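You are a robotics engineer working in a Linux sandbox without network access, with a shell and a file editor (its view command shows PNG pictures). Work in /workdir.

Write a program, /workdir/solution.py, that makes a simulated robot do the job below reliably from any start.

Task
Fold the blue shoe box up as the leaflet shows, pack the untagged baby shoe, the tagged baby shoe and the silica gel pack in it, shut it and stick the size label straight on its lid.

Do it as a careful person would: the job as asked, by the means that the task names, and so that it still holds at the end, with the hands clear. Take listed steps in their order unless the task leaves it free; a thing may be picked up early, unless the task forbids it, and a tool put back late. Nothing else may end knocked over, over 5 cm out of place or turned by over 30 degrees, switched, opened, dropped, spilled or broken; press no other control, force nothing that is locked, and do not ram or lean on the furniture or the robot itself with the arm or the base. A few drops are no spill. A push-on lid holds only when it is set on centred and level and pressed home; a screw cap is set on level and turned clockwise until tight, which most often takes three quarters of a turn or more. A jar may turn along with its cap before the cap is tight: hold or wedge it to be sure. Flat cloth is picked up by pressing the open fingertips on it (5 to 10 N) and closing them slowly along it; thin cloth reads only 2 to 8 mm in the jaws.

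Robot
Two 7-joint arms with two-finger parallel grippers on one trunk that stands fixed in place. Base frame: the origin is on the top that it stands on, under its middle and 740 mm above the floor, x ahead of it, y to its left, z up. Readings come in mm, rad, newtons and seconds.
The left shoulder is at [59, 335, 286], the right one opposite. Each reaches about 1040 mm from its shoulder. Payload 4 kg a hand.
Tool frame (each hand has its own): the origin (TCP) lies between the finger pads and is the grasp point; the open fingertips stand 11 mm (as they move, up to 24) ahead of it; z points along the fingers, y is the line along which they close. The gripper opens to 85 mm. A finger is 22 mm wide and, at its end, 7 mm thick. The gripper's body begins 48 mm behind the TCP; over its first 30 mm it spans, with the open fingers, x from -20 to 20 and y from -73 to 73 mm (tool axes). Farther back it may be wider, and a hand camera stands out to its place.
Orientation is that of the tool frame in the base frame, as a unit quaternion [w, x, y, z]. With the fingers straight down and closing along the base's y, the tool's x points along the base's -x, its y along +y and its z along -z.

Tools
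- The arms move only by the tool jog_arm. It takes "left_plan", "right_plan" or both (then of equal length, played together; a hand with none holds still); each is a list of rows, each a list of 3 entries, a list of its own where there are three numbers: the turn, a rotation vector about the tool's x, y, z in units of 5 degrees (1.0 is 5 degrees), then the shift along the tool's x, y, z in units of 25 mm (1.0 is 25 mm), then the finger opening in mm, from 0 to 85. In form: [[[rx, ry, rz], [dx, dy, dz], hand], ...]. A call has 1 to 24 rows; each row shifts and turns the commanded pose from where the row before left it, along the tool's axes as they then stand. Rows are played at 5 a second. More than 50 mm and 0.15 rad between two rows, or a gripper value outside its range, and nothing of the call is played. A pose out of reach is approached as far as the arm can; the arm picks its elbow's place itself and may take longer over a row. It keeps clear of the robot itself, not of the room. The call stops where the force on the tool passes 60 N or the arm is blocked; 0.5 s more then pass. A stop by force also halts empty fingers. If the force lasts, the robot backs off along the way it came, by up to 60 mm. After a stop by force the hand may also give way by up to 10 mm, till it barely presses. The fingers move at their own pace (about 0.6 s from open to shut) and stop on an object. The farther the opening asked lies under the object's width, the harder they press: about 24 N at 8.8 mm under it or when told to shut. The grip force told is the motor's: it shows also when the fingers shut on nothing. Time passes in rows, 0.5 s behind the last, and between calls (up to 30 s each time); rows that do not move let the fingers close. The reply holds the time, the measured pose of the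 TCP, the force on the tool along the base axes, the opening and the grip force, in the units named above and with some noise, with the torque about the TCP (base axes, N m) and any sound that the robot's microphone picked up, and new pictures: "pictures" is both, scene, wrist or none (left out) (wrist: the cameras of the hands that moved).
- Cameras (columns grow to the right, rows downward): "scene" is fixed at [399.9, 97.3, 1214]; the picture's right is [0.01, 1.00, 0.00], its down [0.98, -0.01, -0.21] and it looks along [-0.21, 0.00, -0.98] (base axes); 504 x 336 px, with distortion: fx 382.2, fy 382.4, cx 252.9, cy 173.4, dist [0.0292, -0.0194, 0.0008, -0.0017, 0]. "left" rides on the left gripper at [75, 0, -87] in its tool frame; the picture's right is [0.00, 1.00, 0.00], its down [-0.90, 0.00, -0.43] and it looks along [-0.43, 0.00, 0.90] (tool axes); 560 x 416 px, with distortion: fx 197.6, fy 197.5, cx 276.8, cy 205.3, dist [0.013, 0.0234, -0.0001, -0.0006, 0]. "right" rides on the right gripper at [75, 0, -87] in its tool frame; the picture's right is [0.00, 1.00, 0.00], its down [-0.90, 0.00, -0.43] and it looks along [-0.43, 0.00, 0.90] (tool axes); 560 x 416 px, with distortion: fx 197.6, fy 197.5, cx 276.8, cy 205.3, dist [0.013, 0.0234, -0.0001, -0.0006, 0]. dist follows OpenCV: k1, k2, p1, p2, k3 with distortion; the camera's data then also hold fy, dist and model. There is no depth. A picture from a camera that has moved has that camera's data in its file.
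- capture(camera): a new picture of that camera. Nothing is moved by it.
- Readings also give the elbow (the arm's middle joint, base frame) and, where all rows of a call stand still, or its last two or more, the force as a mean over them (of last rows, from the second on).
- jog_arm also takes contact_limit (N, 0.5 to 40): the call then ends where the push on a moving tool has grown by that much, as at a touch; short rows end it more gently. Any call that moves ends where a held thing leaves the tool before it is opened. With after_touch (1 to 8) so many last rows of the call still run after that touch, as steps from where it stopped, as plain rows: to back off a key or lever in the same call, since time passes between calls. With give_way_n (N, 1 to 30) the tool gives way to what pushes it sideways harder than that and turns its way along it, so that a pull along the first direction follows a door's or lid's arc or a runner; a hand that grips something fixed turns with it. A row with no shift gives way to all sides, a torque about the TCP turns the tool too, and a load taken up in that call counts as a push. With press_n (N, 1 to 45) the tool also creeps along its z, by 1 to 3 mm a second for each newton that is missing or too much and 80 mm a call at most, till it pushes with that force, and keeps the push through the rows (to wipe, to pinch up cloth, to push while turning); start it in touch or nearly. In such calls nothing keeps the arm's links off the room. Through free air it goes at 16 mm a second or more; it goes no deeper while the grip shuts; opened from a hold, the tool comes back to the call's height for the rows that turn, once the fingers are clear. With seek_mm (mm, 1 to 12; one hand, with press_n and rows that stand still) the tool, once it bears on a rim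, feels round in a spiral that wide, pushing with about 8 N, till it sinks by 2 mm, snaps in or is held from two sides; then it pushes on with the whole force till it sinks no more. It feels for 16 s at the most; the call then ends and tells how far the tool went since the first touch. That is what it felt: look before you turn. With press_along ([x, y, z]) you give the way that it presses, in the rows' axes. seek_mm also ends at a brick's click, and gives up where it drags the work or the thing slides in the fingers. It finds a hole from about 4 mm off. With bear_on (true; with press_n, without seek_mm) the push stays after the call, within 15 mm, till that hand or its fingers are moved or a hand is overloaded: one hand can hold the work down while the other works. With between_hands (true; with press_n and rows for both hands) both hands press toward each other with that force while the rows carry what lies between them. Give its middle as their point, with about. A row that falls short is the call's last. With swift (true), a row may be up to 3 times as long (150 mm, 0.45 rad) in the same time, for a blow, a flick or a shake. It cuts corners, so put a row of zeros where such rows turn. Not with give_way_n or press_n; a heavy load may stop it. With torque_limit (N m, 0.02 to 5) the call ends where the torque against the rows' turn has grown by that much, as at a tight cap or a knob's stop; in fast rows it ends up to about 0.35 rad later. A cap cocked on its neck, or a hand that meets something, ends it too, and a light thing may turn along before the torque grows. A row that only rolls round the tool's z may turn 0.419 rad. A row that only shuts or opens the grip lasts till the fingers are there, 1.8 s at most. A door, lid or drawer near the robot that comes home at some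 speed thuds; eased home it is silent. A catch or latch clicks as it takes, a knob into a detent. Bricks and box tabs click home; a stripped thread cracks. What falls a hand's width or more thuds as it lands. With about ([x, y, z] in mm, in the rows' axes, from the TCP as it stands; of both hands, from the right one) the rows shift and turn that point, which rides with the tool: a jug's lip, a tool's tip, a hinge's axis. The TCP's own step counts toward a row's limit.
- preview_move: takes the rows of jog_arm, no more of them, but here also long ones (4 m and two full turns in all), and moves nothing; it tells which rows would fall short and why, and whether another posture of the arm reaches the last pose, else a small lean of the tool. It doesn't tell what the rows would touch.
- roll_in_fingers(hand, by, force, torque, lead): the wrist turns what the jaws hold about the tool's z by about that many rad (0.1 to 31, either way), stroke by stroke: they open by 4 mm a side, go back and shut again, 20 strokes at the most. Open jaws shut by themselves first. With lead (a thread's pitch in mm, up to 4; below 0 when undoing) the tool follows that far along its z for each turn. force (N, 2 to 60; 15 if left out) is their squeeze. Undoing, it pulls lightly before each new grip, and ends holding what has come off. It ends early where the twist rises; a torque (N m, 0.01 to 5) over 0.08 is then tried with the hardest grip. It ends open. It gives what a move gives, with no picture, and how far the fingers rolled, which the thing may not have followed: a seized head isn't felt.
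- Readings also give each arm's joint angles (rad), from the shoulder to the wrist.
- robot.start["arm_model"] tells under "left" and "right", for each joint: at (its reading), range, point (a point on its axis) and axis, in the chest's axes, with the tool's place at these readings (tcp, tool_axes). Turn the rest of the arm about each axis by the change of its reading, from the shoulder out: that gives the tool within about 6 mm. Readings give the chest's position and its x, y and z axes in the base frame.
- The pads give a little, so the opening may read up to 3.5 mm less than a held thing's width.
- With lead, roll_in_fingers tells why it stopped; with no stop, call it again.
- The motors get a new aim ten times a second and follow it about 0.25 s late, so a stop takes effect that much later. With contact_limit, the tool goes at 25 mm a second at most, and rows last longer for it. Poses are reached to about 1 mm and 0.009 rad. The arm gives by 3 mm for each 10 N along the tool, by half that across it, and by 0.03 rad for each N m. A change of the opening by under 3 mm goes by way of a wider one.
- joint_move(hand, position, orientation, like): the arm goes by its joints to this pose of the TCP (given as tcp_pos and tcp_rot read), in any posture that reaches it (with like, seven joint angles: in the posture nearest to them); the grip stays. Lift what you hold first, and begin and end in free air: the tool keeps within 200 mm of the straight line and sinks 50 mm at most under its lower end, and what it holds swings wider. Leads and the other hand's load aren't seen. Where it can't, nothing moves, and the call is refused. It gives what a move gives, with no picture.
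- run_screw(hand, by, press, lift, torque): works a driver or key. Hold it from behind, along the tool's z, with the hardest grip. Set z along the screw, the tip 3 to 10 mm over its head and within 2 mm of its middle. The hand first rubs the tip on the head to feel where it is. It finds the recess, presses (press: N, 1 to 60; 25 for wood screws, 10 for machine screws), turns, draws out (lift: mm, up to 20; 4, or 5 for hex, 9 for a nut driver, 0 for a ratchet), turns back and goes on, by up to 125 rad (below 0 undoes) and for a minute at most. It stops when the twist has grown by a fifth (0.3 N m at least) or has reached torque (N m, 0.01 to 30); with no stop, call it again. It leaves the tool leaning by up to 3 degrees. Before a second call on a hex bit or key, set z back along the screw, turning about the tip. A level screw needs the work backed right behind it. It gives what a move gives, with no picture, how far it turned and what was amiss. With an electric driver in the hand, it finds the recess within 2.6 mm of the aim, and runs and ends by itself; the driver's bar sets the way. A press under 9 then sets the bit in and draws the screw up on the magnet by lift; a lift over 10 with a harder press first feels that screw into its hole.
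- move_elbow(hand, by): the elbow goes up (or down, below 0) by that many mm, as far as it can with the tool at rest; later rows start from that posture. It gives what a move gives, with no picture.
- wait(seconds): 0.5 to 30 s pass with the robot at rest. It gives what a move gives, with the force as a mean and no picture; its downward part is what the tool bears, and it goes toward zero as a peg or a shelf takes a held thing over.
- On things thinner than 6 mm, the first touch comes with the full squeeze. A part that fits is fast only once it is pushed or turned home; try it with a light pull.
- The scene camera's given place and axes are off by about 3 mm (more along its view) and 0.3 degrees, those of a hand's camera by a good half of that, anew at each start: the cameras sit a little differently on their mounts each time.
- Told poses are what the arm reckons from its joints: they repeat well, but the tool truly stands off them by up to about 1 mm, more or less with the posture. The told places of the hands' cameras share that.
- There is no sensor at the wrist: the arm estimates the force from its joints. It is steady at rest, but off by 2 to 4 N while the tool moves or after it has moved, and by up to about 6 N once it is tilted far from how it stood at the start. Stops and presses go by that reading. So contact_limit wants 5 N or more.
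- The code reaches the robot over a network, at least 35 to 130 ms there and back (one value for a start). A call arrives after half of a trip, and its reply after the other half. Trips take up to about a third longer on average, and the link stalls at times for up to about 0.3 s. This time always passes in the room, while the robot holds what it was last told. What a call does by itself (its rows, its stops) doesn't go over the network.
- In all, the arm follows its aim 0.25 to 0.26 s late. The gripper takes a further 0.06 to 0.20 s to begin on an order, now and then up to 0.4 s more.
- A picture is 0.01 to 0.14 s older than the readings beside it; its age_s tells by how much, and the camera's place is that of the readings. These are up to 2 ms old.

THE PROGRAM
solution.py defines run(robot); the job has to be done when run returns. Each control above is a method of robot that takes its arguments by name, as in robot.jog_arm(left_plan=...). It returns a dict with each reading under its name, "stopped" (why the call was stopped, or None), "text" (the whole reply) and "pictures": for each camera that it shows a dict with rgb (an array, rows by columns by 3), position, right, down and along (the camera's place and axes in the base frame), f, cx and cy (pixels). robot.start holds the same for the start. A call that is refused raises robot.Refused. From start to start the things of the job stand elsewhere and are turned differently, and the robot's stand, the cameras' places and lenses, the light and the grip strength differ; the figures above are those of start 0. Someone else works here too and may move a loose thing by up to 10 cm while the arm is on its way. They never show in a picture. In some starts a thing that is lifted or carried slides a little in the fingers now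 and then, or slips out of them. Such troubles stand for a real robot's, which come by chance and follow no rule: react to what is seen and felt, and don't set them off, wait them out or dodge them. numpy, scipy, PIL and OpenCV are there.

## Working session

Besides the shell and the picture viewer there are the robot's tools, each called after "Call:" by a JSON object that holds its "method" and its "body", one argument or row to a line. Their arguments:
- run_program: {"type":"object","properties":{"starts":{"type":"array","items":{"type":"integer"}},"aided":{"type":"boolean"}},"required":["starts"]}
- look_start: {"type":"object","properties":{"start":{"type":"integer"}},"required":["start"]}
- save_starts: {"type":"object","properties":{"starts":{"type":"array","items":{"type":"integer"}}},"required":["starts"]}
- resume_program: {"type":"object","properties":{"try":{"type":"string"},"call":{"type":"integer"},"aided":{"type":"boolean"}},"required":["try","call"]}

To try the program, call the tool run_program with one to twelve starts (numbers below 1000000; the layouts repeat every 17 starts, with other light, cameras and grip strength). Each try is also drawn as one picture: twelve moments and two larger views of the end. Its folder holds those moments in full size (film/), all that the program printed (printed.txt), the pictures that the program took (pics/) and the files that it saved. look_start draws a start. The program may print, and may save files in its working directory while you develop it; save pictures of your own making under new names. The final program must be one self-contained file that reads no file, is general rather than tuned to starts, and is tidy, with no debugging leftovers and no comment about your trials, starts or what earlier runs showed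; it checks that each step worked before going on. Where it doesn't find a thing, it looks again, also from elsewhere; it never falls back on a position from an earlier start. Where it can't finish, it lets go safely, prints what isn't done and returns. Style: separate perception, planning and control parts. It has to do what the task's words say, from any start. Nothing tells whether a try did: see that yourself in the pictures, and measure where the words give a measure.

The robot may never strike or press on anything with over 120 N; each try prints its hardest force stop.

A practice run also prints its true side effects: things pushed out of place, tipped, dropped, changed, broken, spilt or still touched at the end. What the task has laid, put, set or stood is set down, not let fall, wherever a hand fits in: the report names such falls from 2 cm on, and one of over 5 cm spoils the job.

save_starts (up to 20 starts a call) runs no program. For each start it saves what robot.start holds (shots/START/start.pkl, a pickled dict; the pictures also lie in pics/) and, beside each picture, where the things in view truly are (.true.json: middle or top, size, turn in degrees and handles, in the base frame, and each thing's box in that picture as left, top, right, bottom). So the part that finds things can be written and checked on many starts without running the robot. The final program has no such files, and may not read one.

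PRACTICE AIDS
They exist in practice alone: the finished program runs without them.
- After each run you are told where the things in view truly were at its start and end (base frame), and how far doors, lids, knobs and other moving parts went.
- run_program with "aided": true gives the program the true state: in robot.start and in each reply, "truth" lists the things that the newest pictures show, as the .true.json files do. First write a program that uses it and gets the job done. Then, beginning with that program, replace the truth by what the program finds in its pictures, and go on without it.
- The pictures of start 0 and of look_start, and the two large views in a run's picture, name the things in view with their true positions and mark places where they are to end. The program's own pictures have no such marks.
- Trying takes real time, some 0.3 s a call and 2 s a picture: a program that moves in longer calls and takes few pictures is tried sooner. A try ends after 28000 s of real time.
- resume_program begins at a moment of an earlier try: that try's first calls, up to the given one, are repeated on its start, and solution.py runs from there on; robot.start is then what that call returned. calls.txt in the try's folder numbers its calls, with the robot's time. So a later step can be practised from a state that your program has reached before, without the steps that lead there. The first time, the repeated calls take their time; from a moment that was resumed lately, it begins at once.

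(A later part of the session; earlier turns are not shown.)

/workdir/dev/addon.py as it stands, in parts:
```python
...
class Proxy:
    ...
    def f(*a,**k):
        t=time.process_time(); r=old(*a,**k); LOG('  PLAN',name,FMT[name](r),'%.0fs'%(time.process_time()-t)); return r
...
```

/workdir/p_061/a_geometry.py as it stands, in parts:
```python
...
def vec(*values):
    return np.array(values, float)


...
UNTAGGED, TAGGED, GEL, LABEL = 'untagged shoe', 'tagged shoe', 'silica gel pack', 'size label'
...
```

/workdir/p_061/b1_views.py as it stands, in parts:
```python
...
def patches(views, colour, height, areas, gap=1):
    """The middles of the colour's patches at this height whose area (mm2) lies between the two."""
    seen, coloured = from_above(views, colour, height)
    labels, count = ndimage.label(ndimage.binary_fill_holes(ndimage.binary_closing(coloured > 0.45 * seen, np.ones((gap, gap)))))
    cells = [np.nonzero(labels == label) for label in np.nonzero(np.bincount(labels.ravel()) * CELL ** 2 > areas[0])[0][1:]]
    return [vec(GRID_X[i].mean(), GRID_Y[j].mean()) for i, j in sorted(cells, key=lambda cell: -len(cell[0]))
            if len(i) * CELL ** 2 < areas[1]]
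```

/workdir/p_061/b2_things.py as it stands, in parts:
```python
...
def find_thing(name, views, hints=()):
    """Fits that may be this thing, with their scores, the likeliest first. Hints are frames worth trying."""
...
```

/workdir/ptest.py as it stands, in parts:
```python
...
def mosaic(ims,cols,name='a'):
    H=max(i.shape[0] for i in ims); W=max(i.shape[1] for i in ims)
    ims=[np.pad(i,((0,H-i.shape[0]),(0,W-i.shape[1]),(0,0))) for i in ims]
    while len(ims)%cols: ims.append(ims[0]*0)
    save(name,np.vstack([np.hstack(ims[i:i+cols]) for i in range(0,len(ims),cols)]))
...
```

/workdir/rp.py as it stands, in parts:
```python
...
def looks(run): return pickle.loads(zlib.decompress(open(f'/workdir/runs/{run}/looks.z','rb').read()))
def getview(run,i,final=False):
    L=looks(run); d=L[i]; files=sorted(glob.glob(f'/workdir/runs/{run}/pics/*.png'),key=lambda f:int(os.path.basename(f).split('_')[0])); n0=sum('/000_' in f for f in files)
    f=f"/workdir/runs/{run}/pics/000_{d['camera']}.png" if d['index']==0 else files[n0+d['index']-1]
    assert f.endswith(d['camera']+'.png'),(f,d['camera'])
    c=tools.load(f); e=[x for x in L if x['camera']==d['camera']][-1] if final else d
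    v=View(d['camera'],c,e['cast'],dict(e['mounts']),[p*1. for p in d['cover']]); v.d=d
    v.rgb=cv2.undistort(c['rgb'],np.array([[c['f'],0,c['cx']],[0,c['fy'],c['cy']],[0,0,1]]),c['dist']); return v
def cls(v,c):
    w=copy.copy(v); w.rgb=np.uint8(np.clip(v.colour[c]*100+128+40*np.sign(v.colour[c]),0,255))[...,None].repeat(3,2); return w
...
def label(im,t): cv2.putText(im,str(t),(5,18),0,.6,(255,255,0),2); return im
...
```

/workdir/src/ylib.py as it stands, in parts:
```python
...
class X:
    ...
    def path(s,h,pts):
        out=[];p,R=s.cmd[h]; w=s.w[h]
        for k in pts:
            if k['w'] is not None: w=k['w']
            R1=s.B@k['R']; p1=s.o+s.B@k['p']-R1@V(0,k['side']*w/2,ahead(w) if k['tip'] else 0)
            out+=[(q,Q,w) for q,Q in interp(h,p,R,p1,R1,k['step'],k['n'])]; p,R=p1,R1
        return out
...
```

View /workdir/v/a.png

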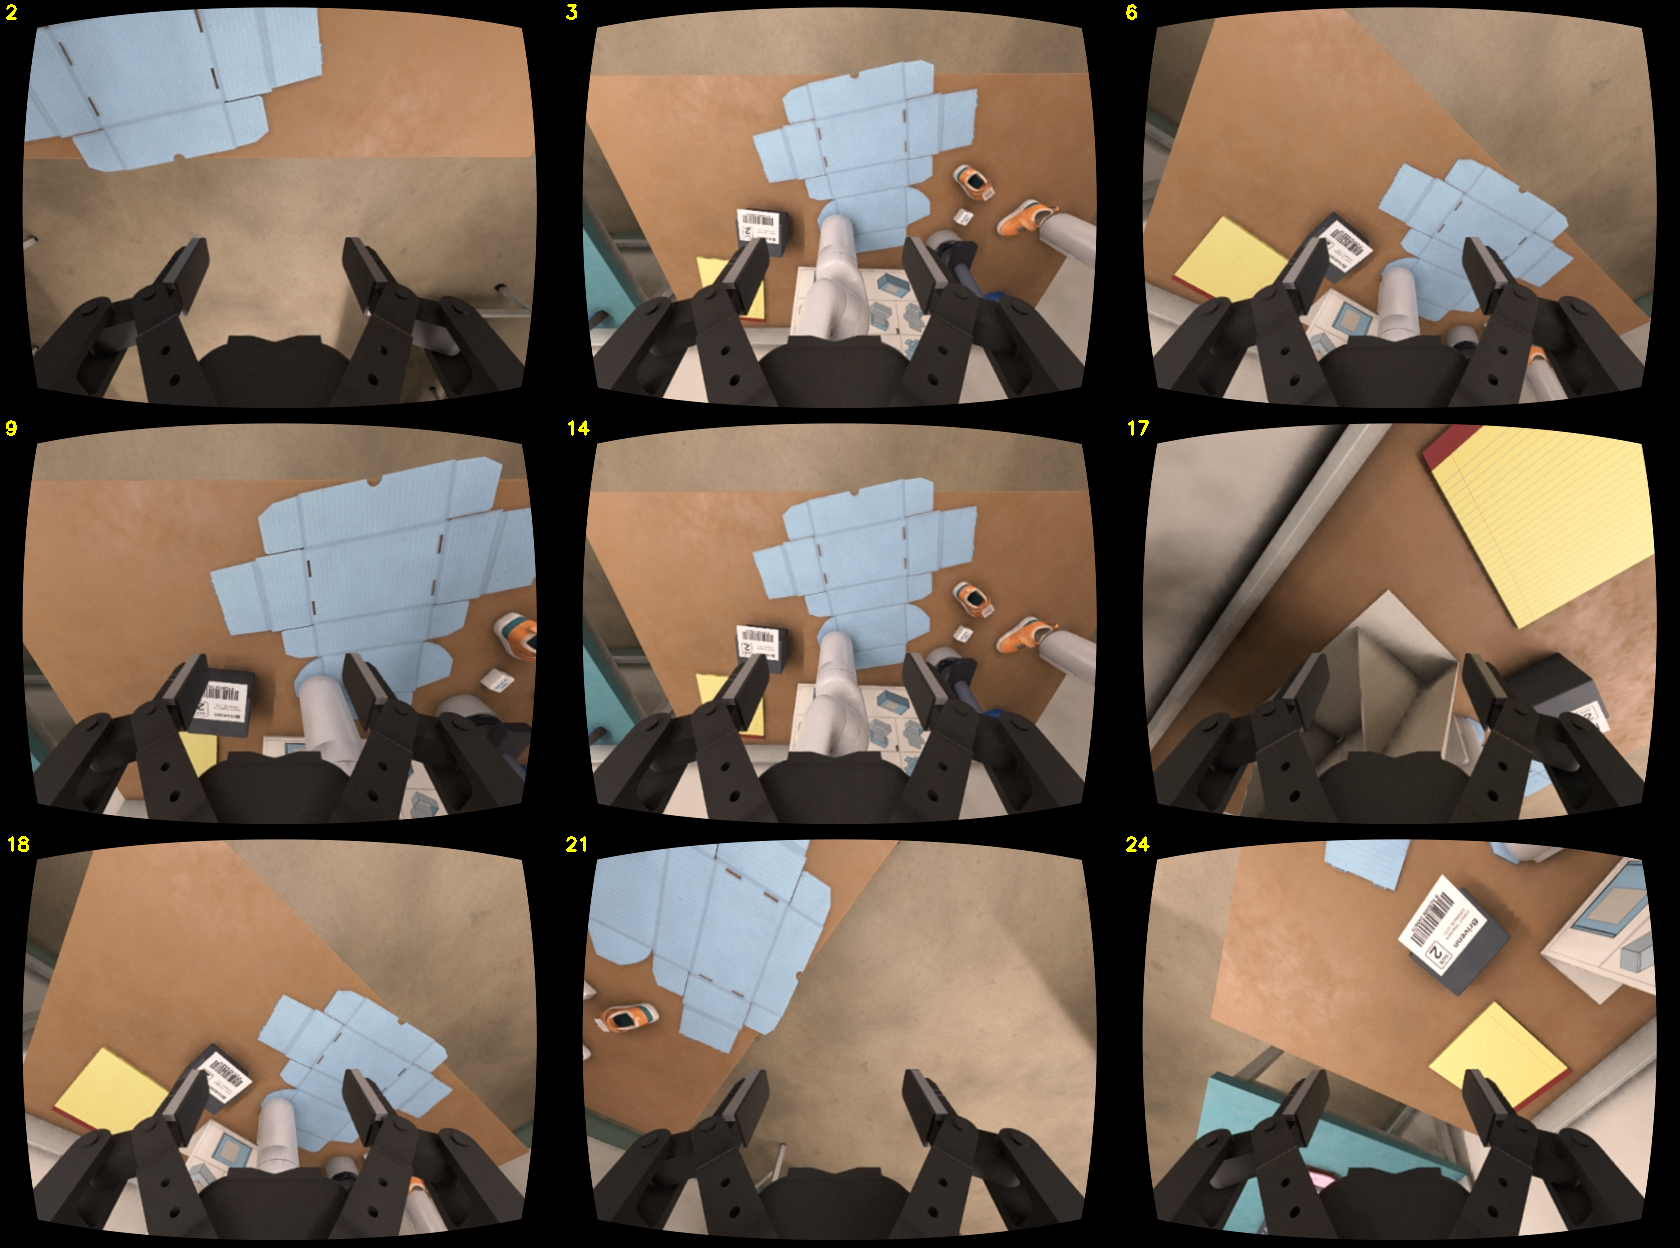

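```bash
cd /workdir; cat p/b1_views.py
```

```text
# ======================================================================================
# Perception: pictures and model fitting
# ======================================================================================

CARD_WARMTH = -0.35                         # log(red / blue) of the card where white reads 0
NEAR = 15                                   # nothing nearer to a camera than this is drawn


def brick(x, y, z):
    """The corners of the block between these three pairs of limits."""
    return vec(*itertools.product(x, y, z))


def capsule(one, two, radius):
    ball = vec(*(corner for corner in itertools.product((-1, 0, 1), repeat=3) if any(corner)))
    ball *= radius / norm(ball)[:, None]
    return np.vstack([one + ball, two + ball])


def hand_shape(way):
    """Convex pieces that cover a gripper."""
    half, tip = way.width / 2, fingertip(way.width)
    pieces = [brick((-38, 38), (-38, 38), (-130, -72)), brick((-18, 18), (-30, 30), (-75, -54))]
    for s in (1, -1):
        pieces += [brick((-12.5, 12.5), (s * (half - 1), s * (half + 9)), (tip - 42, tip + 1)),
                   np.vstack([brick((-15, 15), (s * half, s * (half + 16)), (tip - 32, tip - 32)),
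                              brick((-20, 20), (s * (half - 3), s * (half + 28)), (tip - 52, tip - 60)),
                              brick((-20, 20), (s * 4, s * 46), (-78, -78))])]
    return [piece @ way.R.T + way.p for piece in pieces]


def robot_shape(arms, camera):
    """Convex pieces that cover the robot as it stands, for this camera."""
    pieces = [capsule(*rod) for rod in STAND_RODS]
    pieces += [capsule(vec(0, 0, 0), vec(0, 0, 100), 45), brick((-100, 62), (-25, 25), (90, 108))]
    for hand in HANDS:
        way, elbow = arms.measured(hand, np.clip(arms.width(hand), 0, 85)), vec(*arms.reading[hand + '_elbow'])
        wrist = way.drawn_back(WRIST_TO_TCP).p
        pieces += hand_shape(way) + [capsule(wrist, elbow, 68), capsule(elbow, SHOULDER[hand], 72)]
        if hand != camera:
            pieces += [capsule(way.drawn_back(135).p, wrist, 56)]
            pieces += [block @ way.R.T + way.p for block in (brick((-64, 112), (-26, 26), (-128, -72)),
                                                             brick((20, 88), (-52, 52), (-185, -125)))]
    return pieces


class View:
    """An undistorted picture, its colour classes, and the pixels that the robot does not cover."""

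    def __init__(self, camera, picture, cast, mounts, cover):
        self.camera, self.mounts = camera, mounts
        self.position = vec(*picture['position'])
        self.axes = vec(picture['right'], picture['down'], picture['along'])
        self.focal, self.centre = vec(picture['f'], picture['fy']), vec(picture['cx'], picture['cy'])
        lens = np.array([[self.focal[0], 0, self.centre[0]], [0, self.focal[1], self.centre[1]], [0, 0, 1]])
        rgb = cv2.undistort(np.float32(picture['rgb']) + 4, lens, vec(*picture['dist']))
        self.size = rgb.shape[:2]
        self.open = ndimage.binary_erosion(rgb.min(2) > 3.9, iterations=2) & ~self.paint(cover)
        red, green, blue = np.log(np.maximum(cv2.GaussianBlur(rgb, (0, 0), 0.7), 4)).transpose(2, 0, 1)
        self.warmth, self.light, self.plain = red - blue, (red + green + blue) / 3, green - (red + blue) / 2 < 0.12
        self.colour = self.classes(cast)

    def classes(self, cast):
        """For each colour a picture that is positive inside its class and negative outside."""
        warmth = self.warmth - cast
        wood = (warmth > 0.34) & (warmth < 0.74) & (self.light > 3.4) & self.plain
        table = wood & self.open
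        table_warmth, table_light = np.median([warmth[table], self.light[table]], 1) if table.sum() > 500 else (0.5, 4.6)
        light = self.light - table_light
        pale = np.minimum(table_warmth - 0.2 - warmth, warmth + 0.2) / 0.15
        orange, dark = (warmth - table_warmth - 0.22) / 0.3, np.minimum((-0.4 - light) / 0.6, (0.65 - warmth) / 0.2)
        shoe = np.max([orange + 0.2, np.minimum(pale, (warmth + 0.12) / 0.15), (-1.1 - light) / 0.5], 0)
        return {'wood': np.float32(wood) - 0.5, 'orange': orange, 'dark': dark,
                'card': np.minimum((-0.17 - warmth) / 0.25, np.where(self.plain, 2 * (light + 0.8), -0.5)),
                'shoe': ndimage.grey_closing(shoe, 5), 'pale': ndimage.grey_closing(pale, 5),
                'white': np.minimum(np.minimum(0.25 - warmth, warmth + 0.2) / 0.15, (light - 0.05) / 0.3),
                'grey': np.minimum(np.minimum(0.2 - warmth, warmth + 0.25) / 0.15, (0.05 - light) / 0.3)}

    def without(self, pieces):
        """The same view with these pieces covered too."""
        view = copy.copy(self)
        view.open = self.open & ~self.paint(pieces)
        return view

    def local(self, points, mount=None):
        """Points in the camera's frame; a mount is a small shift (mm) and turn (degrees) of the camera."""
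        mount = self.mounts.get(self.camera, np.zeros(6)) if mount is None else mount
        points = (points - self.position) @ self.axes.T - mount[:3]
        return points + np.cross(points, np.radians(mount[3:]))

    def pixels(self, local):
        return np.where(local[..., 2:] >= NEAR - 1, local[..., :2] / np.maximum(local[..., 2:], 1), 1e3) \
            * self.focal + self.centre

    def project(self, points, mount=None):
        return self.pixels(self.local(points, mount))

    def paint(self, pieces):
        """The pixels that these convex pieces cover."""
        image = np.zeros(self.size, np.uint8)
        ends = np.cumsum([len(piece) for piece in pieces])
        for local in np.split(self.local(np.vstack(pieces)), ends[:-1]) if pieces else ():
            if local[:, 2].min() < NEAR:
                ahead, behind = local[local[:, 2] > NEAR], local[local[:, 2] <= NEAR][:, None]
                cuts = ahead + (behind - ahead) * (NEAR - ahead[:, 2:]) / (behind - ahead)[..., 2:]
                local = np.vstack([ahead, cuts.reshape(-1, 3)])
            if len(local):
                cv2.fillConvexPoly(image, cv2.convexHull(np.int32(self.pixels(local) * 8)), 1, shift=3)
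        return image > 0

    def sample(self, image, pixels):
        return ndimage.map_coordinates(np.float32(image), [pixels[..., 1], pixels[..., 0]], order=1)

    def sees(self, pixels):
        return self.sample(self.open, pixels) > 0.99

    def agreement(self, pieces, colour):
        """The number of pixels of this colour that the pieces cover, less those of other colours."""
        return np.clip(self.colour[colour][self.paint(pieces) & self.open] * 4, -1, 1).sum()

    def share(self, points, colour):
        """Which share of these points has the colour, or None if they are hidden."""
        pixels = self.project(points)
        seen = self.sees(pixels)
        return (self.sample(self.colour[colour], pixels[seen]) > 0).mean() if seen.mean() > 0.6 else None

    def outline(self, pieces, colour, reach):
        """Probe the outline of the pieces for the colour's edge, up to `reach` pixels to either side.

        Each probe lies between two corners. Returns their numbers, the share of the way between them,
        the outline's normal, the pixel of the edge, and whether an edge was found.
        """
        probes, first = [np.zeros((0, 5))], 0
        for piece in pieces:
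            local = self.local(piece)
            if local[:, 2].min() > NEAR:
                corners = self.pixels(local)
                hull = cv2.convexHull(np.float32(corners), returnPoints=False)[:, 0]
                for a, b in zip(hull, np.roll(hull, -1)):
                    along = corners[b] - corners[a]
                    count = min(80, round(norm(along) / 3))
                    probes += [[first + a, first + b, (i + 0.5) / count, along[1] / norm(along),
                                -along[0] / norm(along)] for i in range(count)]
            first += len(piece)
        probes = np.vstack(probes)
        a, b, share, normal = probes[:, 0].astype(int), probes[:, 1].astype(int), probes[:, 2:3], probes[:, 3:]
        corners = np.vstack(pieces)
        middle = self.project(corners[a] * (1 - share) + corners[b] * share)
        keep = (self.sample(self.paint(pieces), middle + 2.5 * normal) < 0.01) \
            & self.sees(middle - 3 * normal) & self.sees(middle + 3 * normal)
        a, b, share, normal, middle = a[keep], b[keep], share[keep], normal[keep], middle[keep]

        steps = np.arange(-reach - 2, reach + 2.1, 0.5)
        profile = self.sample(np.clip(self.colour[colour], -1.5, 1.5), middle[:, None] + normal[:, None] * steps[:, None])
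        inside, outside, offsets = profile[:, :-8], profile[:, 8:], steps[4:-4]
        drop = np.where((inside > 0) & (outside < 0), inside - outside, 0) / (1 + (offsets / reach) ** 2)
        best = drop.argmax(1)
        window = best[:, None] + np.arange(9)
        slope = np.maximum(-np.diff(np.take_along_axis(profile, window, 1)), 1e-6) ** 2
        offset = (slope * (steps[window[:, 1:]] - 0.25)).sum(1) / slope.sum(1)
        return a, b, share, normal, middle + normal * offset[:, None], drop.max(1) > 0.2


class Eyes:
    """Takes pictures, and keeps what has been learnt of each camera: its colour cast and how it is mounted."""

    def __init__(self, arms):
        self.arms, self.casts, self.mounts, self.latest = arms, {}, {}, {}

    def view(self, camera, picture=None):
        picture = picture or self.arms.picture(camera)
        self.latest[camera] = View(camera, picture, self.casts.get(camera, 0), self.mounts, robot_shape(self.arms, camera))
        return self.latest[camera]

    def views(self, cameras):
        return [self.view(camera) for camera in cameras]

    def balance(self, views):
        """Take each camera's colour cast from the commonest blue in its views, which is the card's."""
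        for camera in {view.camera for view in views}:
            blues = np.concatenate([view.warmth[view.open & view.plain & (view.warmth < -0.15) & (view.light > 4.7)]
                                    for view in views if view.camera == camera])
            if len(blues) > 1000:
                counts, warmths = np.histogram(blues, np.arange(-0.7, -0.14, 0.01))
                self.casts[camera] = warmths[ndimage.gaussian_filter1d(counts * 1., 1.5).argmax()] + 0.005 - CARD_WARMTH
        for view in views:
            view.colour = view.classes(self.casts.get(view.camera, 0))


class Model(NamedTuple):
    """How a thing looks: `parts(details)` lists (colour, convex pieces) in the thing's own frame."""
    parts: object
    details: dict = {}                      # name: (expected value, spread)

    def placed(self, frame, details=None):
        details = details or {name: value for name, (value, _) in self.details.items()}
        turn, origin = spin(frame.yaw).T, frame.origin
        return [(colour, [piece @ turn + origin for piece in pieces]) for colour, pieces in self.parts(details)]


class Fit(NamedTuple):
    frame: Frame
    details: dict
    quality: float                          # the share of the visible outline that lies on an edge
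    support: int                            # the number of probes that do


def align(views, model, seeds, step):
    """A few frames near the seeds at which the model covers most pixels of its colours, the best first."""
    parts = model.placed(BASE)

    def score(frame):
        turn = spin(frame.yaw).T
        return sum(view.agreement([piece @ turn + frame.origin for piece in pieces], colour)
                   for colour, pieces in parts for view in views)

    radius = max(norm(piece[:, :2]).max() for piece in parts[0][1])
    best = [(score(seed), seed) for seed in seeds]
    for size, kept in zip(step / 2 ** np.arange(3), (4, 3, 3)):
        moves = np.vstack([np.eye(3), -np.eye(3)]) * (size, size, math.degrees(1.5 * size / radius))
        ranked, best = sorted(best, reverse=True), []
        for entry in ranked:
            if len(best) < kept and all(abs(wrap(entry[1].yaw - frame.yaw)) > 20 or norm(entry[1].origin - frame.origin) > 4 * step
                                        for _, frame in best):
                best.append(entry)
        for i in range(len(best)):
            for _ in range(8):
                top = max((score(frame), frame) for frame in (Frame(*(best[i][1] + move)) for move in moves))
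                if top[0] <= best[i][0]:
                    break
                best[i] = top
    return [frame for _, frame in sorted(best, reverse=True)]


def fit(views, model, frame, calibrate=(), slack=30):
    """Move the model until its outlines lie on the pictures' edges; also corrects the named cameras' mounts."""
    names, mounts = list(model.details), views[0].mounts
    unknowns = [*zip(frame, (slack, slack, slack / 2)), *model.details.values(),
                *[(0, spread) for spread in (1.5, 1.5, 1.5, 0.17, 0.17, 0.17)] * len(calibrate),
                (0, 0.4)]                   # last: how far blur moves all edges outward, in pixels
    expected, spread = vec(*unknowns).T
    state = expected.copy()

    def unpack(state):
        details = dict(zip(names, state[3:]))
        return model.placed(Frame(*state[:3]), details), dict(zip(calibrate, state[3 + len(names):-1].reshape(-1, 6)))

    def misses(state, probes):
        parts, trial = unpack(state)
        corners = [np.vstack(pieces) for _, pieces in parts]
        return state[-1] + np.concatenate([
            ((view.project(corners[i][a] * (1 - share) + corners[i][b] * share, trial.get(view.camera)) - edge)
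             * normal).sum(1) for view, i, (a, b, share, normal, edge, _) in probes])

    for reach, tolerance in ((8, 3), (5, 2), (3, 1.2), (3, 1.2)):
        probes = [(view, i, view.outline(pieces, colour, reach))
                  for i, (colour, pieces) in enumerate(unpack(state)[0]) for view in views]
        found = np.concatenate([probe[5] for _, _, probe in probes])
        miss = misses(state, probes)
        slopes = np.column_stack([misses(state + nudge, probes) - miss for nudge in np.eye(len(state)) * 0.01]) / 0.01
        change = np.zeros(len(state))
        for _ in range(5):
            weight = found / (1 + ((miss + slopes @ change) / tolerance) ** 2) / 1.5 ** 2
            change = np.linalg.solve((slopes.T * weight) @ slopes + np.diag(spread ** -2.),
                                     (expected - state) / spread ** 2 - slopes.T @ (weight * miss))
        state += change
        mounts.update(unpack(state)[1])
    good = found & (np.abs(miss + slopes @ change) < 1.6)
    return Fit(Frame(state[0], state[1], wrap(state[2])), dict(zip(names, state[3:])),
               good.sum() / max(len(good), 1), good.sum())


CELL = 6
GRID_X, GRID_Y = np.arange(-300, 1000, CELL), np.arange(-1000, 1000, CELL)


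def from_above(views, colour, height):
    """For each cell of a level plane: in how many views it is seen, and in how many it has the colour."""
    points = np.stack(np.broadcast_arrays(GRID_X[:, None], GRID_Y, float(height)), -1)
    seen, coloured = np.zeros((2, *points.shape[:2]))
    for view in views:
        pixels = view.project(points)
        visible = view.sees(pixels)
        seen += visible
        coloured += visible & (view.sample(view.colour[colour], pixels) > 0)
    return seen, coloured


def patches(views, colour, height, areas, gap=1):
    """The middles of the colour's patches at this height whose area (mm2) lies between the two."""
    seen, coloured = from_above(views, colour, height)
    labels, count = ndimage.label(ndimage.binary_fill_holes(ndimage.binary_closing(coloured > 0.45 * seen, np.ones((gap, gap)))))
    cells = [np.nonzero(labels == label) for label in np.nonzero(np.bincount(labels.ravel()) * CELL ** 2 > areas[0])[0][1:]]
    return [vec(GRID_X[i].mean(), GRID_Y[j].mean()) for i, j in sorted(cells, key=lambda cell: -len(cell[0]))
            if len(i) * CELL ** 2 < areas[1]]
```

```bash
cd /workdir; cat > t4.py <<'E'
import sys; sys.path.insert(0,"/workdir")
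from rp import *
run='061_start22'
L=looks(run)
V={i:getview(run,i,final=True) for i in range(0,27)}
print([ (i,L[i]['camera'],round(float(L[i]['cast']),2)) for i in (3,4,5,14,15,16,24)])
for ids in (range(0,11),list(range(5,11))+[14,15,16],[14,15,16,18,19,20],[24],[18],[14]):
    vs=[V[i] for i in ids]
    print(list(ids),[p.round() for p in patches(vs,'white',75,(2500,16000))],[p.round() for p in patches(vs,'white',75,(2500,16000),3)])
    print([(vec(*f.frame).round(),round(f.quality,2),f.support,round(s,2)) for f,s in find_thing(LABEL,vs)])
ims=[cls(V[i],c).rgb for c in ('white','grey') for i in (14,18,24)]
mosaic(ims,3)
E
python3 t4.py
```

```text
[(3, 'left', 0.0), (4, 'right', 0.0), (5, 'scene', 0.0), (14, 'left', 0.17), (15, 'right', 0.08), (16, 'scene', 0.1), (24, 'left', 0.17)]
[0, 1, 2, 3, 4, 5, 6, 7, 8, 9, 10] [] []
[]
[5, 6, 7, 8, 9, 10, 14, 15, 16] [array([-266.,  478.]), array([202., 113.])] [array([-262.,  479.]), array([202., 113.])]
[(array([-283.,  483., -127.]), np.float64(0.23), np.int64(49), np.float64(0.32)), (array([84., 99., 96.]), np.float64(0.14), np.int64(25), np.float64(0.0))]
[14, 15, 16, 18, 19, 20] [array([202., 110.])] [array([-262.,  479.]), array([207., -21.]), array([202., 110.])]
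[(array([ 87., 109., 126.]), np.float64(0.16), np.int64(19), np.float64(0.01))]
[24] [array([109., 532.])] [array([109., 532.])]
[(array([109., 532.,  83.]), np.float64(0.99), np.int64(161), 1)]
[18] [array([-92., 407.]), array([ 379., -314.]), array([117., 522.]), array([-76., 381.])] [array([ 379., -314.]), array([117., 522.])]
[(array([110., 532.,  82.]), np.float64(1.0), np.int64(50), 0.71), (array([ 390., -294.,   97.]), np.float64(0.68), np.int64(15), np.float64(0.27)), (array([ -60.,  362., -169.]), np.float64(0.5), np.int64(18), np.float64(0.25)), (array([-58., 461.,  -1.]), np.float64(0.54), np.int64(14), np.float64(0.21))]
[14] [array([118., 531.]), array([-92., 437.])] [array([117., 531.]), array([-92., 437.])]
[(array([110., 531.,  83.]), np.float64(0.88), np.int64(45), 0.71), (array([-77., 406., 169.]), np.float64(0.82), np.int64(14), np.float64(0.25))]
```

View /workdir/v/a.png

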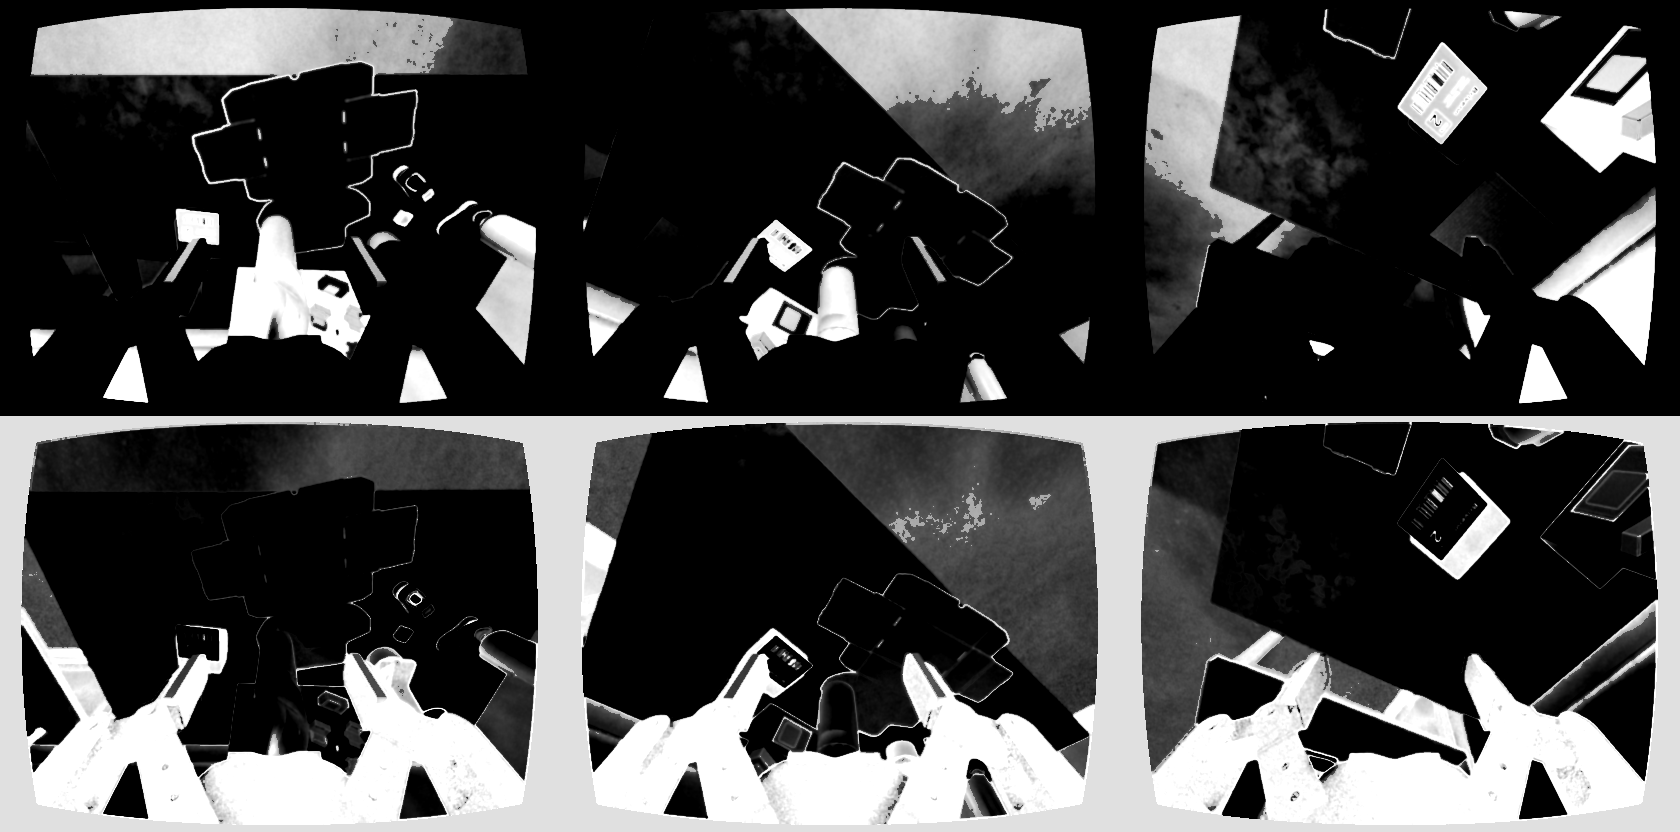

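```bash
cd /workdir; for s in 43 37; do echo "=== $s"; awk '/^== 2/,0' runs/061_start$s/log.txt | cut -c1-210 | grep -v "lift_edge"; done
```

```text
=== 43
== 2 fold up the front and back walls call 35 t95
 36 t98 fold_front_wall> 12 r [ 545. -152.  143.] r-95 l [ 387. -105.  133.] r57
  LOOK#21 fold_front_wall moved[0.7 0.  0. ] err[-0.1  0.2 -0.3] q0.93 n502 0.5s front?=-2/0 
 39 t101 fold_front_wall 7 l e[-0.6 -0.1  8.7] F[ 6.  2. 16.] w0.0 r54
  LOOK#23 fold_front_wall moved[-1.5  1.8 -1. ] err[ 1.2  0.5 -0.3] q0.94 n310 0.7s front?=17/18 
 45 t113 fold_front_wall 20 r e[ 0.8 -5.6  6.7] F[-2. -4. 12.] w55.7 r-91
 47 t128 fold_front_wall 8 r e[ 1.1 -0.6  0.9] F[-1. -1. -1.] w39.6 r-92
 48 t130 fold_front_wall 6 l e[-0.2  0.2  0.2] F[-0.  1. -2.] w0.0 r56
  LOOK#25 fold_front_wall moved[-0.6  1.8 -1. ] err[0.3 0.3 0.6] q0.97 n572 0.5s front?=86/86 rfe=-11/-9 lfe=-9/-9 
 51 t136 fold_back_wall> 24 l [294.   7. 143.] r-88
 52 t139 fold_back_wall> 12 r [ 396. -183.  133.] r-19
  LOOK#27 fold_back_wall moved[-2.4  0.7 -0.1] err[-2.1  1.   0.5] q0.91 n534 0.4s front=86/86 rbe?=-0/0 lfe=7/-9 
 55 t141 fold_back_wall 6 r e[ 0.4 -0.1  8. ] F[-0.  4. 21.] w0.0 r-20
 59 t153 fold_back_wall 21 l e[-0.8  0.6  0.1] F[-0.  1. -3.] w3.1 r-16
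 60 t158 fold_back_wall 20 l e[0.1 0.1 2.1] F[1. 1. 3.] w3.1 r-93
 61 t159 fold_back_wall 3 l e[-0.1 -0.6 11. ] F[ 6.  1. 24.] w2.9 r-94
 62 t161 fold_back_wall 6 r e[ 1.  -0.1  0.1] F[ 1. -2. -4.] w0.0 r-19
== 3 fold the first side wall call 62 t161
 63 t162 fold_ears> 5 r [ 438. -343.  131.] r35
  LOOK#29 fold_ears moved[ 0.1 -0.8  1.2] err[-0.9  1.1  0.7] q0.79 n296 0.5s front=86/- back=93/- rfe=0/-9 rbe=56/57 
 67 t170 fold_ears 30 r e[ 0.7  0.1 -0.5] F[-1. -0. -2.] w0.0 r19
  LOOK#31 fold_ears moved[ 1.9 -2.7  1.2] err[ 1.1 -0.7  0.8] q0.81 n274 0.5s front=85/86 back=90/92 rfe=-9/-9 rbe=56/57 lfe=-7/-9 lbe?=80/- 
 71 t178 fold_ears 33 r e[ 0.7 -0.3 -0.1] F[ 0.  1. -0.] w57.6 r-74
  LOOK#33 look_at_front_ear moved[0.3 1.6 0.5] err[0.4 1.1 0.3] q0.79 n319 0.6s front=85/- back=93/92 rfe=0/-9 rbe=59/58 lfe=55/55 lbe=79/- tilt1
  EAR 53 55.0
 75 t187 fold_ears 28 r e[ 0.4  0.3 -0.4] F[ 1. -2. -2.] w54.0 r-78
 76 t190 fold_ears> 12 r [ 437. -380.  143.] r25
  LOOK#35 look_at_front_ear moved[-2.6  1.1 -0.7] err[-1.4  1.   0.6] q0.93 n321 0.6s front=86/- back=92/92 rfe=0/-10 rbe=57/58 lfe=79/- lbe?=80/- tilt1
  EAR 89 None
 79 t192 raise_side_wall> 1 r [ 433. -383.  143.] r25
 83 t202 raise_side_wall 17 r e[-0.7 -0.5  0.2] F[-2. -1.  0.] w3.1 r9
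 84 t208 raise_side_wall 21 r e[ 1.4  0.2 -0.1] F[ 0. -1. -1.] w0.0 r35
  LOOK#37 raise_side_wall moved[ 4.6 -6.2  2.7] err[-0.8  0.7  0.3] q0.91 n402 0.6s front=86/- back=92/92 rfe=-4/-10 rbe=60/61 lfe=88/- lbe=80/- lo?=35/- lt=30/1 li?=4/32 
 88 t217 latch_side_wall 39 r e[-0.7 -1.5  2. ] F[-2. -0.  4.] w42.7 r5
 89 t219 latch_side_wall 7 r e[ 3.  -0.8  4.2] F[4. 0. 9.] w18.0 r-2
   ! 90 ['stopped in row 4 (right hand): the held thing left the tool; the commanded pose is now the measured one']
 92 t224 press 12 r e[ 0.1 -0.9 -0.1] F[ 1. -1. -5.] w13.7 r-2
 93 t227 press 12 r e[-0.6 -1.6 -0.9] F[-2. -2. -2.] w9.1 r-2
   ! 94 ['stopped in row 8 (right hand): the held thing left the tool; the commanded pose is now the measured one']
 96 t232 press 12 r e[-1.3  0.2 -0.9] F[-3. -3. -4.] w9.6 r-2
 97 t236 press 13 r e[-1.1  0.1 -0.8] F[-3. -2. -3.] w9.1 r-2
   ! 98 ['stopped in row 9 (right hand): the held thing left the tool; the commanded pose is now the measured one']
 100 t242 press 13 r e[-1.   0.5 -1.3] F[-3. -3. -4.] w9.1 r-2
 101 t243 tip_holder 3 l e[-2.5  0.1 11.3] F[ 4.  2. 21.] w4.1 r-96
 102 t246 press 13 r e[-1.2  0.  -1.8] F[-3. -1. -6.] w9.1 r-2
 103 t250 press 13 r e[-0.8  1.2 -1.3] F[-3. -2. -4.] w10.3 r-2
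 104 t254 press 13 r e[-1.1  0.1 -2.3] F[-2. -3. -2.] w9.1 r-2
   ! 105 ['stopped in row 8 (right hand): the held thing left the tool; the commanded pose is now the measured one']
 107 t260 press 13 r e[-1.3 -0.1 -2.5] F[-5. -3. -6.] w9.6 r-2
 108 t261 tip_holder 3 l e[-1.9 -0.7 11.5] F[ 4.  4. 26.] w5.5 r-97
 109 t265 press 13 r e[-1.3 -0.2 -2.4] F[-2. -2. -6.] w9.6 r-2
   ! 110 ['stopped in row 9 (right hand): the held thing left the tool; the commanded pose is now the measured one']
 112 t272 press 13 r e[-0.8  0.  -3.3] F[-5. -3. -2.] w9.6 r-2
 113 t276 press 13 r e[-0.8  0.1 -3.1] F[-3. -3. -2.] w9.6 r-3
 114 t280 press 13 r e[-1.  -0.1 -3.4] F[-3. -4. -3.] w9.6 r-3
 115 t283 press 13 r e[-1.4  0.8 -2. ] F[-3. -2. -7.] w10.1 r-2
 116 t287 press 13 r e[-1.4 -0.1 -3.4] F[-2. -4. -2.] w9.6 r-3
  TROUBLE Trouble('the tabs of a side wall did not click home') ['first_side', 'fold_side', 'latch_side_wall']
  state#39 {'rbe': 63, 'lbe': 90, 'li': 112, 'lt': 68, 'rfe': -11, 'lo': 90, 'lfe': 90, 'front': 84}
 120 t293 let_go 10 l e[-3.  -0.9 -2.2] F[ 1. -0. -4.] w24.0 r-95
 121 t299 let_go 10 r e[-0.1  1.2 -0.7] F[-2. -1. -4.] w28.1 r-3
=== 37
== 2 fold up the front and back walls call 35 t101
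 36 t105 fold_front_wall> 12 r [ 527. -190.  143.] r-95 l [ 377. -122.  133.] r60
  LOOK#21 fold_front_wall moved[1.2 0.3 0.1] err[ 1.3 -1.   0.1] q0.95 n501 0.5s front?=1/0 
 39 t108 fold_front_wall 7 l e[-0.5  0.   8.7] F[ 3.  1. 17.] w0.0 r61
  LOOK#23 fold_front_wall moved[-1.   1.6 -1.2] err[ 2.3 -1.4 -0.1] q0.92 n258 0.6s front?=19/17 
 46 t120 fold_front_wall 20 r e[ 0.4 -4.7  6.3] F[-2. -6. 13.] w56.2 r-90
 48 t135 fold_front_wall 8 r e[ 0.1 -0.3  0.3] F[-1. -2. -1.] w40.3 r-93
 49 t137 fold_front_wall 6 l e[-0.   0.8  0.8] F[-3. -1.  0.] w0.0 r59
  LOOK#25 fold_front_wall moved[-1.6  2.3 -1.2] err[ 0.6 -1.1 -0.3] q0.96 n535 0.5s front?=86/85 
 52 t145 fold_back_wall> 24 l [300.   1. 143.] r-86
 53 t148 fold_back_wall> 12 r [ 374. -201.  133.] r-19
  LOOK#27 fold_back_wall moved[-1.1  0.7  0.1] err[-0.4 -0.4 -0.2] q0.96 n588 0.6s front=85/85 rbe?=-1/0 
 56 t150 fold_back_wall 6 r e[ 0.2 -1.1  7.5] F[-4.  4. 19.] w0.0 r-19
  TIGHT fold_back_wall  left reach 81 at 1/21 [299.  -2.  34.] [336.   2. 143.] roll 173 at 5
 61 t163 fold_back_wall 21 l e[-1.   0.7  0.8] F[-6. -1.  0.] w3.3 r-11
 62 t167 fold_back_wall 20 l e[-0.   0.1  1.7] F[-1.  1.  3.] w3.3 r-92
 63 t168 fold_back_wall 3 l e[-0.3 -0.6 10.2] F[ 4.  1. 20.] w3.3 r-93
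 64 t170 fold_back_wall 6 r e[-0.  -0.4 -0. ] F[-3. -3.  1.] w0.0 r-19
== 3 fold the first side wall call 64 t170
 65 t172 fold_ears> 5 r [ 394. -365.  131.] r45
  LOOK#29 fold_ears moved[-0.3 -1.1  0.4] err[-0.8 -1.4  0.1] q0.81 n308 0.5s front=85/- back=92/- rbe=55/56 lw=8/0 
 69 t180 fold_ears 30 r e[ 0.2 -0.3 -1.3] F[-0.  0. -2.] w0.0 r26
  LOOK#31 fold_ears moved[ 2.  -1.2  0.6] err[ 2.2 -1.7 -0.3] q0.88 n289 0.5s front=85/85 back=93/92 rbe=56/56 lbe?=80/- 
 73 t188 fold_ears 33 r e[ 0.4 -0.8 -1.5] F[-2. -1. -3.] w58.1 r-74
  LOOK#33 look_at_front_ear moved[-0.9  5.8 -1.2] err[ 0.3 -0.8  0.5] q0.90 n361 0.5s front=86/- back=92/92 rbe=56/56 lfe=54/27 lbe=80/- 
  EAR 29 26.7
 77 t199 fold_ears 43 r e[ 0.4 -0.5 -1.4] F[-3.  0. -2.] w57.7 r-77
  LOOK#35 look_at_front_ear moved[-0.3 -0.7  0.3] err[-0.  -0.5 -0.2] q0.89 n363 0.6s front=84/- back=92/- rbe=56/56 lfe=55/53 lbe=79/- 
  EAR 53 53.3
 81 t208 fold_ears 28 r e[ 0.3 -0.8 -1. ] F[-2. -1. -0.] w54.0 r-81
 82 t211 fold_ears> 12 r [ 372. -401.  143.] r27
  LOOK#37 look_at_front_ear moved[-1.3 -0.7  0. ] err[-0.4 -1.3 -0.2] q0.90 n321 0.6s front=86/- back=92/92 rbe=54/56 lfe=79/- lbe?=80/- 
  EAR 85 None
 85 t212 raise_side_wall> 1 r [ 372. -403.  143.] r27
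 89 t224 raise_side_wall 17 r e[-0.8 -0.7 -0.9] F[-5. -3. -0.] w3.0 r11
 90 t229 raise_side_wall 21 r e[-0.5 -1.3 -0.8] F[-2. -0. -2.] w0.0 r38
  LOOK#39 raise_side_wall moved[ 3.8 -5.5  2.1] err[-0.6 -0.7 -0.1] q0.91 n408 0.6s front=85/- back=91/92 rbe=57/59 lfe=84/- lbe=80/- lo?=32/- lt=32/1 li?=4/32 
 94 t238 latch_side_wall 38 r e[-4.  -1.8  2.6] F[-12.  -3.   6.] w44.0 r3
 95 t241 latch_side_wall 7 r e[ 8.2 -2.2 19.3] F[ 8.  8. 44.] w39.2 r-2
  TROUBLE Trouble('the inner wall jammed') ['first_side', 'fold_side', 'latch_side_wall']
  state#41 {'lbe': 90, 'lfe': 89, 'rfe': -8, 'rbe': 59, 'lo': 86, 'li': 128}
 99 t247 let_go 10 l e[ 0.   0.6 -0.2] F[-0.  1. -0.] w20.7 r-92
 100 t253 let_go 11 r e[ 0.2 -0.3 -1.4] F[-2. -0. -4.] w35.1 r-8
```

```bash
cd /workdir; for s in 19 23 24 25 27 28 30 34 49; do echo "=== $s"; awk '/^== 3/,/^== 5/' runs/061_start$s/log.txt | grep "latch_side_wall\|press \|click\|TROUBLE\|==\|tip_holder" | awk '{printf "%s ", ($1=="!"? "CLICK" : ($1=="=="? "\n" : ($1=="TROUBLE"? $0 : ($3=="press" ? "p" : $0=="" ? "" : $5 $9 $10 $11 $12 $13 ";"))))}' | cut -c1-300; echo; done
```

```text
=== 19

 rF[-2.-1.2.]w42.9r8; r2.8]F[1.-2.8.]; p CLICK p p 
 lF[3.-2.4.]w43.7; lF[3.1.10.]w19.4; p CLICK p p 
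 

=== 23

 l1.]F[-1.-1.2.]; lF[-7.-1.2.]w16.8r-25; p CLICK p p 
 rF[-1.1.4.]w43.2r-37; r2.6]F[0.-0.4.]; p CLICK p p 
 

=== 24

 l-1.2]F[-3.-1.1.]w43.1; lF[-4.2.10.]w17.9r25; p p p p CLICK p p 
 rF[-1.-2.4.]w42.8r-37; rF[-2.-1.8.]w11.2r-42; p CLICK p p 
 

=== 25

 l]F[1.-1.-0.]; lF[-0.-2.3.]w13.7r-45; p CLICK p p 
 r]F[-1.-1.1.]w43.9; rF[-1.-2.7.]w15.6r-67; p CLICK p p 
 

=== 27

 r-0.8]F[1.1.3.]w42.9; r0.7]F[5.-0.7.]; p CLICK p p 
 lF[-1.1.5.]w43.2r30; lF[-2.1.7.]w17.7r34; p CLICK p p 
 

=== 28

 rF[0.1.1.]w43.2r5; r-0.1]F[5.1.5.]w17.6; p p CLICK p p 
 l0.1]F[-1.-1.4.]w43.2; lF[-4.-2.9.]w16.8r43; p p CLICK p p 
 

=== 30

 r-1.8]F[-1.-1.4.]w43.5; r-0.5]F[1.-3.7.]; p p CLICK p p 
 l]F[0.-1.3.]; lF[-1.-1.5.]w18.1r44; p CLICK p p 
 

=== 34

 lF[0.2.4.]w43.1r-12; lF[-4.1.5.]w18.5r-5; p p CLICK p p 
 r]F[-1.1.2.]w42.9; r1.2]F[4.0.4.]w18.7; p CLICK p p 
 

=== 49

 r-0.]F[0.-1.; r2.8]F[4.1.10.]; p p p p CLICK p p 
 l]F[-0.0.1.]w42.9; lF[-2.-0.4.]w16.0r36; p CLICK p p 
 
```

```bash
cd /workdir; for r in runs/06[01]_*; do echo -n "$r: "; grep "raise_side_wall moved" $r/log.txt | head -1 | cut -c26-200; done; cat > t4.py <<'E'
import sys; sys.path.insert(0,"/workdir")
from rp import *
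ims=[]
for run,ids in (('061_start43',(38,39,40)),('061_start37',(40,41,42))):
    for i in ids: ims.append(label(getview(run,i).rgb.copy(),run[-2:]+' %d'%i))
mosaic(ims,3)
E
python3 t4.py
```

```text
runs/060_start19:  moved[ 1.1 -0.1 -0. ] err[-0.8  0.6  0.6] q0.95 n427 0.6s front=84/84 back=82/81 rbe=57/58 lfe=77/- lbe=80/- lo?=36/- lt=31/1 li?=3/31 
runs/060_start20:  moved[-0.1 -0.7  0.2] err[-1.4  0.9 -0.2] q0.87 n383 0.6s front=87/- back=88/88 rfe=-0/-10 rbe=55/56 lfe=77/- lbe=80/- lo?=38/- lt=30/2 li?=4/32 
runs/060_start21:  moved[ 0.1 -0.2  0. ] err[-1.  -0.5 -0.3] q0.88 n382 0.6s front=86/- back=84/83 rfe=0/-9 rbe=56/57 lfe=76/- lbe=80/- lo?=37/- lt=30/1 li?=3/30 
runs/060_start22:  moved[ 0.2 -0.1 -0.1] err[-0.3 -0.7 -0.1] q0.81 n357 0.6s front=82/86 back=84/84 rfe=78/- rbe=80/- ro?=37/- rt=30/1 ri?=2/29 lfe=-12/-11 lbe=57/57 
runs/060_start23:  moved[-0.5 -0.6 -0.2] err[ 0.7 -0.4 -0.1] q0.92 n391 0.6s front=85/- back=86/86 rfe=78/- rbe=80/- ro?=35/- rt=31/1 ri?=3/31 lfe=0/-10 lbe=57/56 
runs/060_start24:  moved[-0.9  0.4  0.2] err[ 0.6  0.5 -0.3] q0.94 n409 0.6s front=82/83 back=84/82 rfe=77/- rbe=80/- ro?=36/- rt=29/1 ri?=1/29 lbe=56/57 
runs/060_start25:  moved[-0.1 -0.6 -0.1] err[ 1.4 -0.3  0.1] q0.96 n409 0.6s front=86/- back=86/85 rfe=77/- rbe=80/- ro?=37/- rt=30/1 ri?=3/31 lfe=-11/-10 lbe=56/56 
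runs/060_start27:  moved[ 2.4 -2.5  0.6] err[ 1.2 -0.7 -0.2] q0.83 n354 0.6s front=86/- back=91/92 rfe=0/-12 rbe=59/57 lfe=80/- lbe=80/- lo?=39/- lt=30/1 li?=5/32 tilt1
runs/060_start28:  moved[ 0.6 -1.   0.4] err[-0.8 -0.7 -0. ] q0.72 n319 0.6s front=90/- back=87/85 rfe=2/-11 rbe=58/60 lfe=78/- lbe=81/- lo?=16/- lt=31/1 li?=23/33 
runs/060_start29:  moved[-0.8 -0.1  0. ] err[ 1.  -0.3 -0.2] q0.93 n407 0.6s front=85/- back=87/86 rfe=77/- rbe=80/- ro?=36/- rt=30/1 ri?=4/31 lbe=58/56 
runs/060_start30:  moved[ 0.6 -1.5  0.5] err[-0.6  1.1  0.1] q0.76 n363 0.6s front=90/- back=86/85 rfe=1/-12 rbe=56/57 lfe=80/- lbe=81/- lo?=30/- lt=30/1 li?=8/34 
runs/060_start32:  moved[-0.3  0.1 -0. ] err[-0.9  0.2 -0.1] q0.90 n386 0.5s front=85/- back=86/85 rfe=-0/-10 rbe=55/56 lfe=79/- lbe=80/- lo?=36/- lt=31/1 li?=3/31 
runs/061_start19:  moved[ 0.6 -0.7  0.1] err[-0.7  0.1  0.3] q0.94 n425 0.6s front=84/84 back=89/88 rbe=56/57 lfe=84/- lbe=80/- lo?=37/- lt=30/1 li?=3/31 
runs/061_start22: runs/061_start23:  moved[-0.1 -0.4 -0.1] err[ 1.9 -0.1 -0.5] q0.91 n369 0.6s front=85/- back=91/90 rfe=84/- rbe=79/- ro?=35/- rt=31/1 ri?=3/31 lfe=0/-10 lbe=56/56 
runs/061_start24:  moved[-0.3 -1.  -0.3] err[-0.   0.4 -0.5] q0.91 n352 0.6s front=86/- back=93/92 rfe=87/- rbe=80/- ro?=38/- rt=28/2 ri?=1/26 lfe=0/-11 lbe=57/55 
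runs/061_start25:  moved[ 0.3 -0.6 -0.2] err[1.3 0.3 0.3] q0.94 n406 0.6s front=86/- back=92/91 rfe=84/- rbe=79/- ro?=37/- rt=29/1 ri?=1/28 lfe=-11/-11 lbe=57/56 
runs/061_start27:  moved[ 0.7 -1.8  0.7] err[-0.9 -0.2 -0.5] q0.85 n372 0.5s front=87/86 back=86/86 lid=-9/- rfe=0/-13 rbe=56/57 lfe=84/- lbe=80/- lo?=33/- lt=32/1 li?=3/32 
runs/061_start28:  moved[ 0.9 -1.2  0.2] err[-0.4 -1.   0.2] q0.85 n350 0.7s front=85/- back=92/91 rfe=0/-10 rbe=57/58 lfe=83/- lbe=81/- lo?=35/- lt=32/1 li?=3/31 
runs/061_start30:  moved[ 3.5 -5.2  2. ] err[-0.6 -0.2 -0.7] q0.89 n400 0.6s front=86/- back=92/92 rfe=0/-11 rbe=58/59 lfe=85/- lbe=81/- lo?=37/- lt=30/5 li?=1/24 
runs/061_start34:  moved[-1.  -1.  -0.4] err[1.3 1.  0.3] q0.90 n377 0.6s front=86/86 back=91/91 rfe=84/- rbe=80/- ro?=36/- rt=30/- ri?=3/30 lfe=0/-11 lbe=58/57 
runs/061_start37:  moved[ 3.8 -5.5  2.1] err[-0.6 -0.7 -0.1] q0.91 n408 0.6s front=85/- back=91/92 rbe=57/59 lfe=84/- lbe=80/- lo?=32/- lt=32/1 li?=4/32 
runs/061_start43:  moved[ 4.6 -6.2  2.7] err[-0.8  0.7  0.3] q0.91 n402 0.6s front=86/- back=92/92 rfe=-4/-10 rbe=60/61 lfe=88/- lbe=80/- lo?=35/- lt=30/1 li?=4/32 
runs/061_start49:  moved[ 1.7 -0.9  0.3] err[-0.4  0.4  0.6] q0.85 n360 0.4s front=85/- back=92/92 rfe=0/-9 rbe=54/56 lfe=84/- lbe=81/- lo?=35/- lt=31/1 li?=2/29 
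```

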